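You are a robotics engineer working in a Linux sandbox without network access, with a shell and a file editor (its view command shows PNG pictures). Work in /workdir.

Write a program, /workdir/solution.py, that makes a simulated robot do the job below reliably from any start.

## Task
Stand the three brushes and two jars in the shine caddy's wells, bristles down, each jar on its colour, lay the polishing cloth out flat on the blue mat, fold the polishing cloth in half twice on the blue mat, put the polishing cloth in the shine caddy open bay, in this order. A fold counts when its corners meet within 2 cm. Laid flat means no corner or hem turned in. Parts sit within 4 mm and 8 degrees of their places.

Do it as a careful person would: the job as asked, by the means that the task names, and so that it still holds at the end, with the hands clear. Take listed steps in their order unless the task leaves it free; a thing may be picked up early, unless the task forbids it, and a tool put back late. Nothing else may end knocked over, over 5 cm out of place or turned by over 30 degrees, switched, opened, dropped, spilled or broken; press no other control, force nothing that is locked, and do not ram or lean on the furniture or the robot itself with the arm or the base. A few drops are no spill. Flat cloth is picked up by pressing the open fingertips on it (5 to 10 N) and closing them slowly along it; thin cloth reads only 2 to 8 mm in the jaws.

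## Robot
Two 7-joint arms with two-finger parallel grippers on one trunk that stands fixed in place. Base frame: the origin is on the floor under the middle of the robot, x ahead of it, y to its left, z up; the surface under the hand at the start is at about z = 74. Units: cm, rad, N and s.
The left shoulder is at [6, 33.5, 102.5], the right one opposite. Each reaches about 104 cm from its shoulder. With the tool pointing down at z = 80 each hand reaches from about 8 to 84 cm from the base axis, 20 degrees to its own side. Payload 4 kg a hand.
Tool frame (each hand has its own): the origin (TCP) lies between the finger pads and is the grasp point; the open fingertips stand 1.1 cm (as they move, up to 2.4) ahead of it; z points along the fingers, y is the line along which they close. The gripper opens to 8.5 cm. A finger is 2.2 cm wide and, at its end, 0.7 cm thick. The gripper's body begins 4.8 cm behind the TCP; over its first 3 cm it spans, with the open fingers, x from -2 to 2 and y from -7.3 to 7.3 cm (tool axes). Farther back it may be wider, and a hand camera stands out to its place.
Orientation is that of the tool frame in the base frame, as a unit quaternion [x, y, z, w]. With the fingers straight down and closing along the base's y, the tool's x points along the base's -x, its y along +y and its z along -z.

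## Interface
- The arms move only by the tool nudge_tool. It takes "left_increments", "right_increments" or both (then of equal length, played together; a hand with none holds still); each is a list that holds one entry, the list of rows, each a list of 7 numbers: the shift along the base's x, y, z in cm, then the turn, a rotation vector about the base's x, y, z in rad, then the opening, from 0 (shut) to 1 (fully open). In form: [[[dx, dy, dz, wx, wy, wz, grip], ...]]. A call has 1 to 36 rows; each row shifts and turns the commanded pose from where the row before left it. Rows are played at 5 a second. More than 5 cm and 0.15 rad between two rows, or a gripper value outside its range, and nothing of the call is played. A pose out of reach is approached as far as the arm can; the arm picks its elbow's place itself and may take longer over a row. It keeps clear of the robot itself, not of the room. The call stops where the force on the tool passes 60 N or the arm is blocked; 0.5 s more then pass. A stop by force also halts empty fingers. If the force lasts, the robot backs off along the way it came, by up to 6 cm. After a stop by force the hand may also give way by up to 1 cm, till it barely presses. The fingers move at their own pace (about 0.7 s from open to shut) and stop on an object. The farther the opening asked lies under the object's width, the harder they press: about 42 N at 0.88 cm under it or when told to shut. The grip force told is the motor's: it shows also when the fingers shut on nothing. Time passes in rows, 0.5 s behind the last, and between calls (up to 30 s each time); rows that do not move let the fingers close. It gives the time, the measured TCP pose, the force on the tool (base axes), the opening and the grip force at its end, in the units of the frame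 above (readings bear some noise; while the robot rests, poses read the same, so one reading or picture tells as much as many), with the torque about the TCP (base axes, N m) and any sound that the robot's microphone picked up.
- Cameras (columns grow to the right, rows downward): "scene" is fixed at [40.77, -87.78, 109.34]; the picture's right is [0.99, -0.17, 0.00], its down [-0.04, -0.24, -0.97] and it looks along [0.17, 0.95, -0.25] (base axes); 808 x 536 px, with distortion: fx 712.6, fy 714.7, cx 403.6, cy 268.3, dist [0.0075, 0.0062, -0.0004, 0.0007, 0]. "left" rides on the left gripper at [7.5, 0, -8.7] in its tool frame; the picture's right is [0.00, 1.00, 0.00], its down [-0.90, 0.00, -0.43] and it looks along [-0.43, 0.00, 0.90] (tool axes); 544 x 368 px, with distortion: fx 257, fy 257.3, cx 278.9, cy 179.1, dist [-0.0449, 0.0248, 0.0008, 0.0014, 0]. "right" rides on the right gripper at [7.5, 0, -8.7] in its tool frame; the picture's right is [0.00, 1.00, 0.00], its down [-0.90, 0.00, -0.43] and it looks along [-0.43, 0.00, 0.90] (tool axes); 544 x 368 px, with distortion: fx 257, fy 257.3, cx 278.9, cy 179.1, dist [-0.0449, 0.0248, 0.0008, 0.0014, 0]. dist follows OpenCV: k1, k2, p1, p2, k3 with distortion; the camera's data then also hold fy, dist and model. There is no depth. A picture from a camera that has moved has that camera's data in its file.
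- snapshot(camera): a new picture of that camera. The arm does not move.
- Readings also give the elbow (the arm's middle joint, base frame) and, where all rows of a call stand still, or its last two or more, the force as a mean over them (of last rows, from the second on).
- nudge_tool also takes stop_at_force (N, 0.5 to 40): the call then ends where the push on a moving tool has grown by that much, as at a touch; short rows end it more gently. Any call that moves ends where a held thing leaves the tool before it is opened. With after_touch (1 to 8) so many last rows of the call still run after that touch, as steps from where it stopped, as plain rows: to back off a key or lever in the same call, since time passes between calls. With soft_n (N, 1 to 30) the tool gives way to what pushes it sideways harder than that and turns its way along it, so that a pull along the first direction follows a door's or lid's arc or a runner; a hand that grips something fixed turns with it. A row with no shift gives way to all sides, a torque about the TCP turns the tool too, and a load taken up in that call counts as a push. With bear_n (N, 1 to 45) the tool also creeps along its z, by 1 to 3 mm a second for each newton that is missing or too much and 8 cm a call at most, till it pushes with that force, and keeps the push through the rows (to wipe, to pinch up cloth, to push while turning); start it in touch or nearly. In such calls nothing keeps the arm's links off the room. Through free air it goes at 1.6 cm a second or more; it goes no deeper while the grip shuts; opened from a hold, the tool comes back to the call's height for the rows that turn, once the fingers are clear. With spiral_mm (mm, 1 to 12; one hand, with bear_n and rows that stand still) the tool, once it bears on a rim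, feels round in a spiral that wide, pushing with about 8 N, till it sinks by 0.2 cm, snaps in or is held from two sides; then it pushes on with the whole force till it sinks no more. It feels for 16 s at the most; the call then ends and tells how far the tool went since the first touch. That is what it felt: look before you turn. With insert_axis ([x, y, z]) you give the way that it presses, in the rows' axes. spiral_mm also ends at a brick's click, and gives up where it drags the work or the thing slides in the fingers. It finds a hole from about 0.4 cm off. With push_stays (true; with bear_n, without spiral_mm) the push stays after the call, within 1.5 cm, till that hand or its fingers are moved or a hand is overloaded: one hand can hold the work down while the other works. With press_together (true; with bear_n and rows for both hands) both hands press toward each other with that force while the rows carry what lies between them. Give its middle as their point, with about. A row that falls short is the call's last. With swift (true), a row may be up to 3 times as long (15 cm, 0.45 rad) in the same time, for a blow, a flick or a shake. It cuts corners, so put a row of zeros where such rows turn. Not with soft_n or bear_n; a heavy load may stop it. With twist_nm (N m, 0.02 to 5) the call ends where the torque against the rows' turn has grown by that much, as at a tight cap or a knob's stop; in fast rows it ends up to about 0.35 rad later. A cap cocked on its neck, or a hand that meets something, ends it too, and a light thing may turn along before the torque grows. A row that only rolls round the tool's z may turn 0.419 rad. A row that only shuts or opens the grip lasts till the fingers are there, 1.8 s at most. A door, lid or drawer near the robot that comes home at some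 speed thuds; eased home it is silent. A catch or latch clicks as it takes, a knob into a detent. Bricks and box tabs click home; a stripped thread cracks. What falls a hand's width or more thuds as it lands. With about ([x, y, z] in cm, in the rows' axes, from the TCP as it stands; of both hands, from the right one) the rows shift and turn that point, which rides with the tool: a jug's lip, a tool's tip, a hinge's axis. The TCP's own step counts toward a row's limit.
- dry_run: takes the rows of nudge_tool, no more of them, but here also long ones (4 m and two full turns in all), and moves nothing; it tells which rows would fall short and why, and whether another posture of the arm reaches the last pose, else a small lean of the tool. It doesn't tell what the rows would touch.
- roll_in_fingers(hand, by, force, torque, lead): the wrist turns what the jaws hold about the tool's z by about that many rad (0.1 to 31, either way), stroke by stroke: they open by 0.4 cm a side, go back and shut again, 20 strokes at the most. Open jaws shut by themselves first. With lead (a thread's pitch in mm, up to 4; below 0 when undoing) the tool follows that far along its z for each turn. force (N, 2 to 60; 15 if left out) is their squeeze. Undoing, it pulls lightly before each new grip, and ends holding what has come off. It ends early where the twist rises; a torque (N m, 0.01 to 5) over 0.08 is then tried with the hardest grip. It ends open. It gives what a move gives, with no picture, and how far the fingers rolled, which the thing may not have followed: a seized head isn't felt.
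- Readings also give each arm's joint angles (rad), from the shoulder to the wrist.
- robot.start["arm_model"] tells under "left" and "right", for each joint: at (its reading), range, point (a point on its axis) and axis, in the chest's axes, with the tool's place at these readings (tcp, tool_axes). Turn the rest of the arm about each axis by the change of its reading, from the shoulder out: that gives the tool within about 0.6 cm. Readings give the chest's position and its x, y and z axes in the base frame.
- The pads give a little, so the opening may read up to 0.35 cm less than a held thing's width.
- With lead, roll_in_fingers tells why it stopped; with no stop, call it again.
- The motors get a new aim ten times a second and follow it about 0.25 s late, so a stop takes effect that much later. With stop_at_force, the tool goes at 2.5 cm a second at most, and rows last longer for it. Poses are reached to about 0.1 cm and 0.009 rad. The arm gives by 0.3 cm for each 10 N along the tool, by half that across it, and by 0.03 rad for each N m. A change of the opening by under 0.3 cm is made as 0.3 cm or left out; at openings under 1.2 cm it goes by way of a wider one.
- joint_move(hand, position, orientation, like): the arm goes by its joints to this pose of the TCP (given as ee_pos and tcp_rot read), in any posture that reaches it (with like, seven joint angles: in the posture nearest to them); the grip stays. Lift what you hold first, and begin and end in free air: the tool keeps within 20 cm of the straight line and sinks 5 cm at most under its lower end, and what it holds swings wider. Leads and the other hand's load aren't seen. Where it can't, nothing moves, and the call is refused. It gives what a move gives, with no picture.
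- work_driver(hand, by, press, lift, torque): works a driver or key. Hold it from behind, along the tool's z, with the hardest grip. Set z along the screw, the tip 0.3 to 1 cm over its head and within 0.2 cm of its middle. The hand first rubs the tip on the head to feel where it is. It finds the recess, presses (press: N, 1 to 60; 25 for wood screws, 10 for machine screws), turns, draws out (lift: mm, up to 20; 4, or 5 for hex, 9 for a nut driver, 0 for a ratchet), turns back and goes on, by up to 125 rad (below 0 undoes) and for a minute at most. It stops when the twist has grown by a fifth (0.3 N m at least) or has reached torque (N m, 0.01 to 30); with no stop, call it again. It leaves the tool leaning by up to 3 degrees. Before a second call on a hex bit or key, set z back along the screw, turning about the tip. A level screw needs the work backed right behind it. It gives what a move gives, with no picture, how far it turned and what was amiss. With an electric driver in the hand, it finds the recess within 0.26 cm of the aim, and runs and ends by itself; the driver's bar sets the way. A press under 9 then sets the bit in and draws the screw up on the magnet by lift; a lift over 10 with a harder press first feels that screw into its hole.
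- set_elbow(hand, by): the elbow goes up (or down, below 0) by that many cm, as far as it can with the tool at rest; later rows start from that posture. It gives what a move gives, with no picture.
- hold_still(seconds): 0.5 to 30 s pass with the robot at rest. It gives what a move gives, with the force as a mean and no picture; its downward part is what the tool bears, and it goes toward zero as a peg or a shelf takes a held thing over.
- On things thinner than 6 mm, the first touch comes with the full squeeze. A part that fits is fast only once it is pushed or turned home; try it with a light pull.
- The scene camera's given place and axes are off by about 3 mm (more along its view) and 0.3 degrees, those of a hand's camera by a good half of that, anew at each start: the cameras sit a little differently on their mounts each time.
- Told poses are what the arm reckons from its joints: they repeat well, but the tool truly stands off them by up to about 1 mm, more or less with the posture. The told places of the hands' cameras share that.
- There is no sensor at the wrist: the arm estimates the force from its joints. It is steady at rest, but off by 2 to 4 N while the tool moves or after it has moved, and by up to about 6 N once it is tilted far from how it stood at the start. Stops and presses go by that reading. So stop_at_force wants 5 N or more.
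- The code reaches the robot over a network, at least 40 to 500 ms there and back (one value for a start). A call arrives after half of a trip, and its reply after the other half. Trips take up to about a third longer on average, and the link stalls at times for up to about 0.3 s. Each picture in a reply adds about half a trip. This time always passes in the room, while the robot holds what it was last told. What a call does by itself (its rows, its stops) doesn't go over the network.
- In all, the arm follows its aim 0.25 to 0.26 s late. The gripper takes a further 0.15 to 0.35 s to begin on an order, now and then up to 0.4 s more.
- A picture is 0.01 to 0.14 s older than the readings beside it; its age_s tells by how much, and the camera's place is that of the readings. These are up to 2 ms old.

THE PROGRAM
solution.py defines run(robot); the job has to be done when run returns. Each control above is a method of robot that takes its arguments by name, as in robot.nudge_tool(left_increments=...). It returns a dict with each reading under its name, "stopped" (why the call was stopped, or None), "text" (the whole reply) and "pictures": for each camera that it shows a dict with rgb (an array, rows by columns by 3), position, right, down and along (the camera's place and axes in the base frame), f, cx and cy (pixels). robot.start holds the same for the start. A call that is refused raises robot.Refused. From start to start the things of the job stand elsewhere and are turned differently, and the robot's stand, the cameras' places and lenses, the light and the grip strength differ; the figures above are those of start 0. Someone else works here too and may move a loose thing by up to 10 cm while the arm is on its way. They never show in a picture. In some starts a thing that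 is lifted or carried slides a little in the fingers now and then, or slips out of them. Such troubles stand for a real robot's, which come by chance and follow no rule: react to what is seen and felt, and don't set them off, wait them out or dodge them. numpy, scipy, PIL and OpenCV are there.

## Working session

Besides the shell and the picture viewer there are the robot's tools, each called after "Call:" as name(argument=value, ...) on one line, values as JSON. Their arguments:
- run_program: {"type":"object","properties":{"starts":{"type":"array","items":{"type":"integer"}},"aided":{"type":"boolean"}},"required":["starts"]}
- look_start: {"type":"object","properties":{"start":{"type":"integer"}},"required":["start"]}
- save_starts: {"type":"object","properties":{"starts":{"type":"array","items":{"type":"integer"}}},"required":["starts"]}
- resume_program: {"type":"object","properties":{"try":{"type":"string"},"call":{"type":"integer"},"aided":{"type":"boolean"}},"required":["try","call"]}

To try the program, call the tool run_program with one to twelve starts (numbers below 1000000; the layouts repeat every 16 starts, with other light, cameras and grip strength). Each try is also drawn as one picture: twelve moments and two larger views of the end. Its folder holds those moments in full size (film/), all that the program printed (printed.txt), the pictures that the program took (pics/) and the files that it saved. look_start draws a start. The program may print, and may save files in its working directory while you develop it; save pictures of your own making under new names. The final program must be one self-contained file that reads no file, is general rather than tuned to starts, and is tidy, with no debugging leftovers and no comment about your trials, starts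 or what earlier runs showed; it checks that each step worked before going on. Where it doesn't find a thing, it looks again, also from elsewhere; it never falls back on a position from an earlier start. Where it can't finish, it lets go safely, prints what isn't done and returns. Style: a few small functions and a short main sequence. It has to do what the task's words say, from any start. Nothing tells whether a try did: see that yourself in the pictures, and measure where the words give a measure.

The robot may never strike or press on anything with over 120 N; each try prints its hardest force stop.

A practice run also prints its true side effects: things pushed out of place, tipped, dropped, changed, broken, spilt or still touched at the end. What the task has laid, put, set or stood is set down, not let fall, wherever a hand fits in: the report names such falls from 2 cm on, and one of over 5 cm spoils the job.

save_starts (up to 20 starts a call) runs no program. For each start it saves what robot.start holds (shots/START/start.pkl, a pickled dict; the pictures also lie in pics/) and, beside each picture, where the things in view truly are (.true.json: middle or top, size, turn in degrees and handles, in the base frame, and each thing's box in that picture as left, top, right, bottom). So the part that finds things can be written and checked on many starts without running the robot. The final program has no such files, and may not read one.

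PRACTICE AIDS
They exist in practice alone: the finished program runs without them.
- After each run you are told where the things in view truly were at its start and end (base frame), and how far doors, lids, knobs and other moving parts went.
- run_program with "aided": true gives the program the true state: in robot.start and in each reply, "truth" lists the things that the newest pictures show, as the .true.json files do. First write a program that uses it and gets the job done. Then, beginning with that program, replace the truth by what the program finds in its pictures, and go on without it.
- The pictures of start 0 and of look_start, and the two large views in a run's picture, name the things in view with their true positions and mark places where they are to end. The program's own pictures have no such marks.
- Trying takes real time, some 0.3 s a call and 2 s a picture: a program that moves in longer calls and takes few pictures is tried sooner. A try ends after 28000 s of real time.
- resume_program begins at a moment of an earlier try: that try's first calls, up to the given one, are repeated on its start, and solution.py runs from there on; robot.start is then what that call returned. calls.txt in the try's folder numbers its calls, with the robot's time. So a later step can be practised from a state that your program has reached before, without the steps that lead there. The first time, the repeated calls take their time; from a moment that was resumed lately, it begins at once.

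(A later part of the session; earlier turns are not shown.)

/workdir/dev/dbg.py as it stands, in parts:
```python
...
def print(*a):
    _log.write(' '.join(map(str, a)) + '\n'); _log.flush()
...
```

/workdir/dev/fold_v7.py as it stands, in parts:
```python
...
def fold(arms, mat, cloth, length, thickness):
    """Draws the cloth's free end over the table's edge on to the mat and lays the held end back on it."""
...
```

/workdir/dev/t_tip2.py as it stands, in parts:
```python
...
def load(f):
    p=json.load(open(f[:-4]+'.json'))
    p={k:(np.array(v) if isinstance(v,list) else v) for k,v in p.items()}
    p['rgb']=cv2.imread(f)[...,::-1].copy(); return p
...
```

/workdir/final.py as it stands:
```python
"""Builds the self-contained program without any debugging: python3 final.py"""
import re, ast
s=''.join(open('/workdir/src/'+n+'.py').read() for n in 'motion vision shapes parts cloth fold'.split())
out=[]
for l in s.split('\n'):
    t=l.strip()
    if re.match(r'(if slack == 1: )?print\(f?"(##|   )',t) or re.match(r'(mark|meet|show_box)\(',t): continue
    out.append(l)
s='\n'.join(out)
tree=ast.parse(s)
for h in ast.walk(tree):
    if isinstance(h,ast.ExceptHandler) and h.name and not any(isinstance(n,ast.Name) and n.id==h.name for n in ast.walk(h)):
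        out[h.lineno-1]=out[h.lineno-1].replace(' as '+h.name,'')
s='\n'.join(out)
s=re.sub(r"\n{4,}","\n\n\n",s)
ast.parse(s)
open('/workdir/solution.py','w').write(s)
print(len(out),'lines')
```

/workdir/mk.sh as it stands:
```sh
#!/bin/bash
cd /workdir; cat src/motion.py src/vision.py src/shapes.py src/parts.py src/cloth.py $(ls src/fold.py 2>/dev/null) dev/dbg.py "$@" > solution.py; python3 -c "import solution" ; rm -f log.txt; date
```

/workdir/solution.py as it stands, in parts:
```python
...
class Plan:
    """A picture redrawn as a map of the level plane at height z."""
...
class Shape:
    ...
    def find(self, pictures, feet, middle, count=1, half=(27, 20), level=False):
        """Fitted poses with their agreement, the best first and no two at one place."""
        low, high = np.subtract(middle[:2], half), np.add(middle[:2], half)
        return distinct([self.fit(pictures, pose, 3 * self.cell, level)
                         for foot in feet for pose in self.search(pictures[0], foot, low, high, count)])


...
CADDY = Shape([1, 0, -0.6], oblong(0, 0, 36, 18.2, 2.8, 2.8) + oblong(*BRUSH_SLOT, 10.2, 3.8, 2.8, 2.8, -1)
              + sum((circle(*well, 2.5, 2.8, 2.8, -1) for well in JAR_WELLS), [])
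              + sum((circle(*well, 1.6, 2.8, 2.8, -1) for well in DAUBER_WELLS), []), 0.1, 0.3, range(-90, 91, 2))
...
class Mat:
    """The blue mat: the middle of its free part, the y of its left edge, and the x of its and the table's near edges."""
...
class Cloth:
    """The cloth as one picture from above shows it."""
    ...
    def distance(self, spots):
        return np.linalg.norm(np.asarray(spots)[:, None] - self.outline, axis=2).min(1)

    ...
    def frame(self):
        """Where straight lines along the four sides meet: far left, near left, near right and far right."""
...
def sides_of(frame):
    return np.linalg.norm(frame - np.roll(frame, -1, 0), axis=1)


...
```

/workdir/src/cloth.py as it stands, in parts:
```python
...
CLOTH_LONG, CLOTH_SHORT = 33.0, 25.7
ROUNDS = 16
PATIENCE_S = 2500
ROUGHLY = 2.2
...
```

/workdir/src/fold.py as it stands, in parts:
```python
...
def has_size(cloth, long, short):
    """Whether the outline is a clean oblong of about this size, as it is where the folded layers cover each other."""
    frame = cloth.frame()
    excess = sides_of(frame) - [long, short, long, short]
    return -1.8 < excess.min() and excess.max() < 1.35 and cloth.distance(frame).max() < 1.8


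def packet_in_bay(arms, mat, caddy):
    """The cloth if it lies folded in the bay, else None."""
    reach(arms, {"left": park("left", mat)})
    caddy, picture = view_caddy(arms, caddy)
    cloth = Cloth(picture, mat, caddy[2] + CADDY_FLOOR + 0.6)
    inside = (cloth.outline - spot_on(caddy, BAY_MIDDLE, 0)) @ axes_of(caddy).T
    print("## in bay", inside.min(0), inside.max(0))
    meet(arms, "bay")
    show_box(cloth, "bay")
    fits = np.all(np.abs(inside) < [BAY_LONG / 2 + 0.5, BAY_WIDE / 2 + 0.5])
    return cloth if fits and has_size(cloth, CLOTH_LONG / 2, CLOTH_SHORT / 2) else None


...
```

View /workdir/runs/111_start143/film.png

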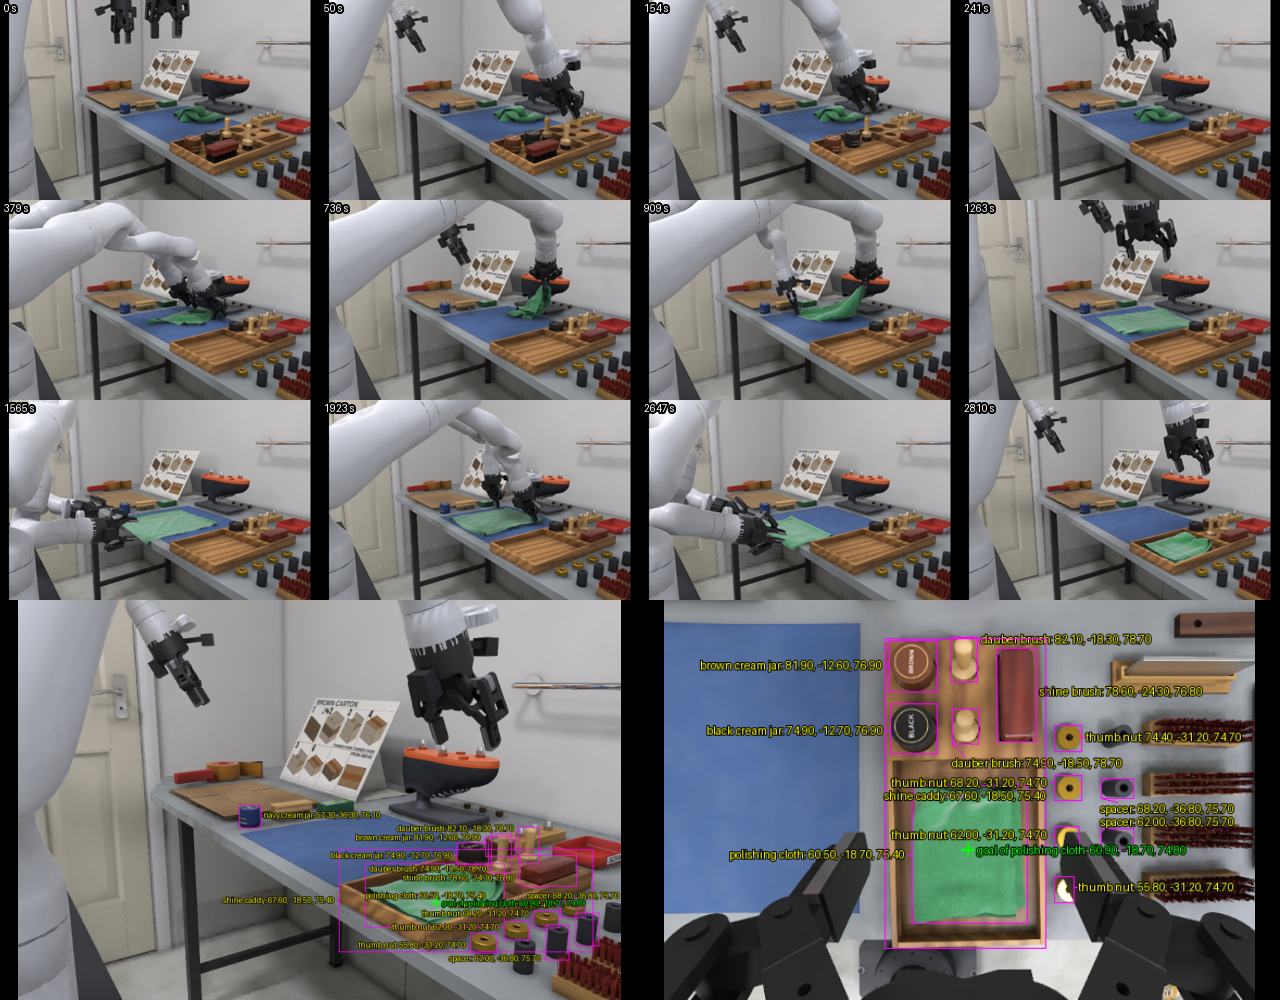

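```bash
cd /workdir; cat > dev/bay.py <<'E'
import sys,json,glob,numpy as np
sys.path.insert(0,'/workdir')
from PIL import Image
import solution as S
T={133:1.15,134:1.5,135:2.62,136:1.99,137:1.24,138:1.1,139:1.26,140:1.53,141:1.08,142:2.17,143:1.78,144:1.99,120:1.9,121:1.6,122:2.5,123:2.6,125:.9,126:1.3,127:1.0,128:.9,129:1.0,130:1.6}
ims=[]
for st,t in T.items():
    fs=sorted(glob.glob(f'/workdir/runs/{111 if st>132 else 109}_start{st}/pics/*right.png'),key=lambda f:int(f.split('/')[-1].split('_')[0]))
    f=fs[-1]; j=json.load(open(f[:-3]+'json')); pic={k:(np.array(v) if isinstance(v,list) else v) for k,v in j.items()}; pic['rgb']=np.array(Image.open(f).convert('RGB'))
    c=S.Cloth(pic,S.Mat([70.8,3],21,52.6,48.75),75.4); fr=c.frame()
    print(st,t,c.distance(fr).round(1),S.sides_of(fr).round(1))
    if st>132:
        p=S.Plan(pic,75.4,fr.mean(0)-11,fr.mean(0)+11,0.06); ims.append(p.rgb.transpose(1,0,2)[::-1,::-1][:360,:360])
Image.fromarray(np.vstack([np.hstack(ims[i:i+4]) for i in (0,4,8)])).save('/workdir/v/a.png')
E
python3 dev/bay.py
```

```text
133 1.15 [0.1 0.4 0.3 1.2] [16.5 13.2 16.2 12.8]
134 1.5 [0.4 0.1 0.3 0.3] [16.6 12.9 16.1 13.1]
135 2.62 [0.5 0.4 0.1 0.3] [16.4 13.1 16.  13.1]
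136 1.99 [0.8 0.3 0.2 0.1] [16.5 12.7 15.8 13. ]
137 1.24 [0.1 0.2 0.2 0.3] [16.1 13.2 16.6 12.9]
138 1.1 [0.3 0.2 0.1 0.1] [16.6 13.  15.7 12.9]
139 1.26 [0.4 0.3 0.4 0.2] [16.5 12.8 16.  12.9]
140 1.53 [0.5 0.4 0.1 0.4] [16.7 12.7 15.6 13.1]
141 1.08 [0.3 0.2 0.3 0.2] [16.7 13.  16.6 13.1]
142 2.17 [0.5 0.1 1.2 0.5] [15.9 12.8 16.9 13.1]
143 1.78 [0.5 0.2 1.  0.8] [16.2 13.7 15.6 12.9]
144 1.99 [0.3 0.1 0.1 0.2] [16.5 13.  16.  13.1]
120 1.9 [0.3 0.2 0.4 0.6] [16.3 13.1 16.1 12.9]
121 1.6 [0.1 0.3 0.5 0.7] [16.1 13.  17.1 12.9]
122 2.5 [0.4 0.1 0.7 0.5] [16.1 13.2 16.7 12.8]
123 2.6 [0.2 0.1 1.4 0.4] [16.2 13.2 16.9 12.9]
125 0.9 [0.4 0.2 0.1 0.4] [16.4 12.7 16.  13.1]
126 1.3 [0.5 0.1 0.4 0.2] [16.2 13.3 16.  12.9]
127 1.0 [0.3 0.1 0.1 0.2] [16.3 12.7 15.8 12.8]
128 0.9 [0.4 0.2 0.3 0.6] [16.5 13.2 15.8 13.2]
129 1.0 [0.3 0.1 0.2 0.6] [16.4 12.9 16.1 12.9]
130 1.6 [0.2 0.1 0.6 0.3] [16.3 13.2 16.1 12.9]
```

View /workdir/v/a.png

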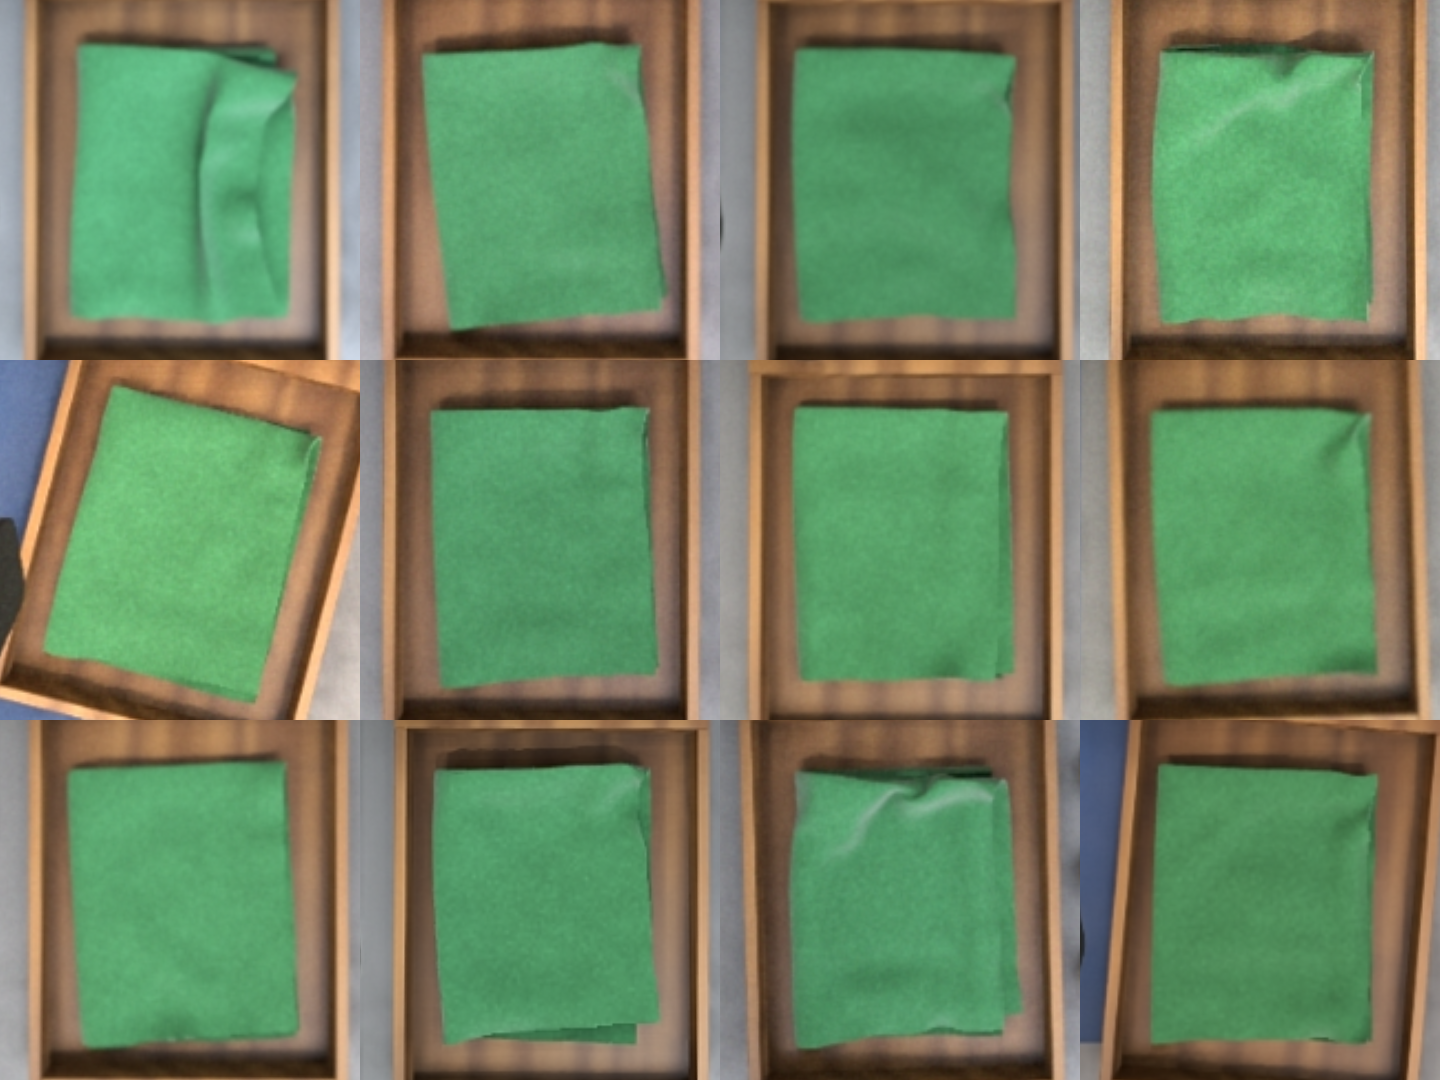

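```bash
cd /workdir; python3 - <<'E'
def sub(f,*pairs):
    s=open(f).read()
    for a,b in pairs:
        assert s.count(a)==1,(f,a,s.count(a)); s=s.replace(a,b)
    open(f,'w').write(s)
sub('src/cloth.py',('PATIENCE_S = 2500','PATIENCE_S = 6000'))
sub('src/fold.py',('''    return cloth if fits and has_size(cloth, CLOTH_LONG / 2, CLOTH_SHORT / 2) else None
''','''    corners_meet = cloth.distance(cloth.frame())[2] < 1.1
    return cloth if fits and corners_meet and has_size(cloth, CLOTH_LONG / 2, CLOTH_SHORT / 2) else None
'''))
E
python3 final.py; diff dev/solution_111.py solution.py
cat > dev/bay2.py <<'E'
import sys,json,glob,numpy as np
sys.path.insert(0,'/workdir')
from PIL import Image
import solution as S
S.reach=lambda *a,**k:None
for st in range(133,145):
    fs=sorted(glob.glob(f'/workdir/runs/111_start{st}/pics/*right.png'),key=lambda f:int(f.split('/')[-1].split('_')[0]))
    out=[]
    for f in fs[-2:]:
        j=json.load(open(f[:-3]+'json')); pic={k:(np.array(v) if isinstance(v,list) else v) for k,v in j.items()}; pic['rgb']=np.array(Image.open(f).convert('RGB'))
        c=S.CADDY.find([pic],[74.],pic['position'],half=(30,30))[0][0]
        S.view_caddy=lambda a,n:(c,pic)
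        out.append(S.packet_in_bay(None,S.Mat([70.8,3],21,52.6,48.75),c) is not None)
    print(st,out)
E
python3 dev/bay2.py; grep -n -E 'open\(|##|log\.txt|truth|import ' solution.py; tail -28 solution.py
```

```text
1493 lines
671c671
< PATIENCE_S = 2500
---
> PATIENCE_S = 6000
1414c1414,1415
<     return cloth if fits and has_size(cloth, CLOTH_LONG / 2, CLOTH_SHORT / 2) else None
---
>     corners_meet = cloth.distance(cloth.frame())[2] < 1.1
>     return cloth if fits and corners_meet and has_size(cloth, CLOTH_LONG / 2, CLOTH_SHORT / 2) else None
133 [True, True]
134 [True, True]
135 [True, True]
136 [True, True]
137 [True, True]
138 [True, True]
139 [True, True]
140 [True, True]
141 [True, True]
142 [False, False]
143 [True, True]
144 [True, True]
1:from collections import namedtuple
3:import cv2
4:import numpy as np
5:from scipy.optimize import least_squares
6:from scipy.spatial.transform import Rotation

# ---------------------------------------------------------------- the job

def get_ready(arms):
    """Finds the mat and checks the hand cameras against the jaws and the table's edge; the mat."""
    arms.turn_cameras_up()
    arms.move({"right": ([50, -38, 102], aim(30, 30))})
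    mat = find_mat(arms)
    centre_cameras(arms, mat)
    feel_edge(arms, mat)
    reach(arms, {"left": park("left", mat)})
    return mat


def run(robot):
    arms, mat = Arms(robot), None
    left_to_do = ["stand the brushes and jars in their wells", "lay the cloth flat, fold it twice and put it in the bay"]
    try:
        mat = get_ready(arms)
        caddy = stand_parts(arms)
        left_to_do.pop(0)
        reach(arms, {"right": park("right", mat)})
        mat.middle[1] = find_mat(arms).middle[1]
        stow_cloth(arms, mat, caddy)
    except (Failed, robot.Refused) as trouble:
        print(f"Stopped: {trouble}. Not done: {'; '.join(left_to_do)}.")
        if mat:
            set_down(arms, mat)
```

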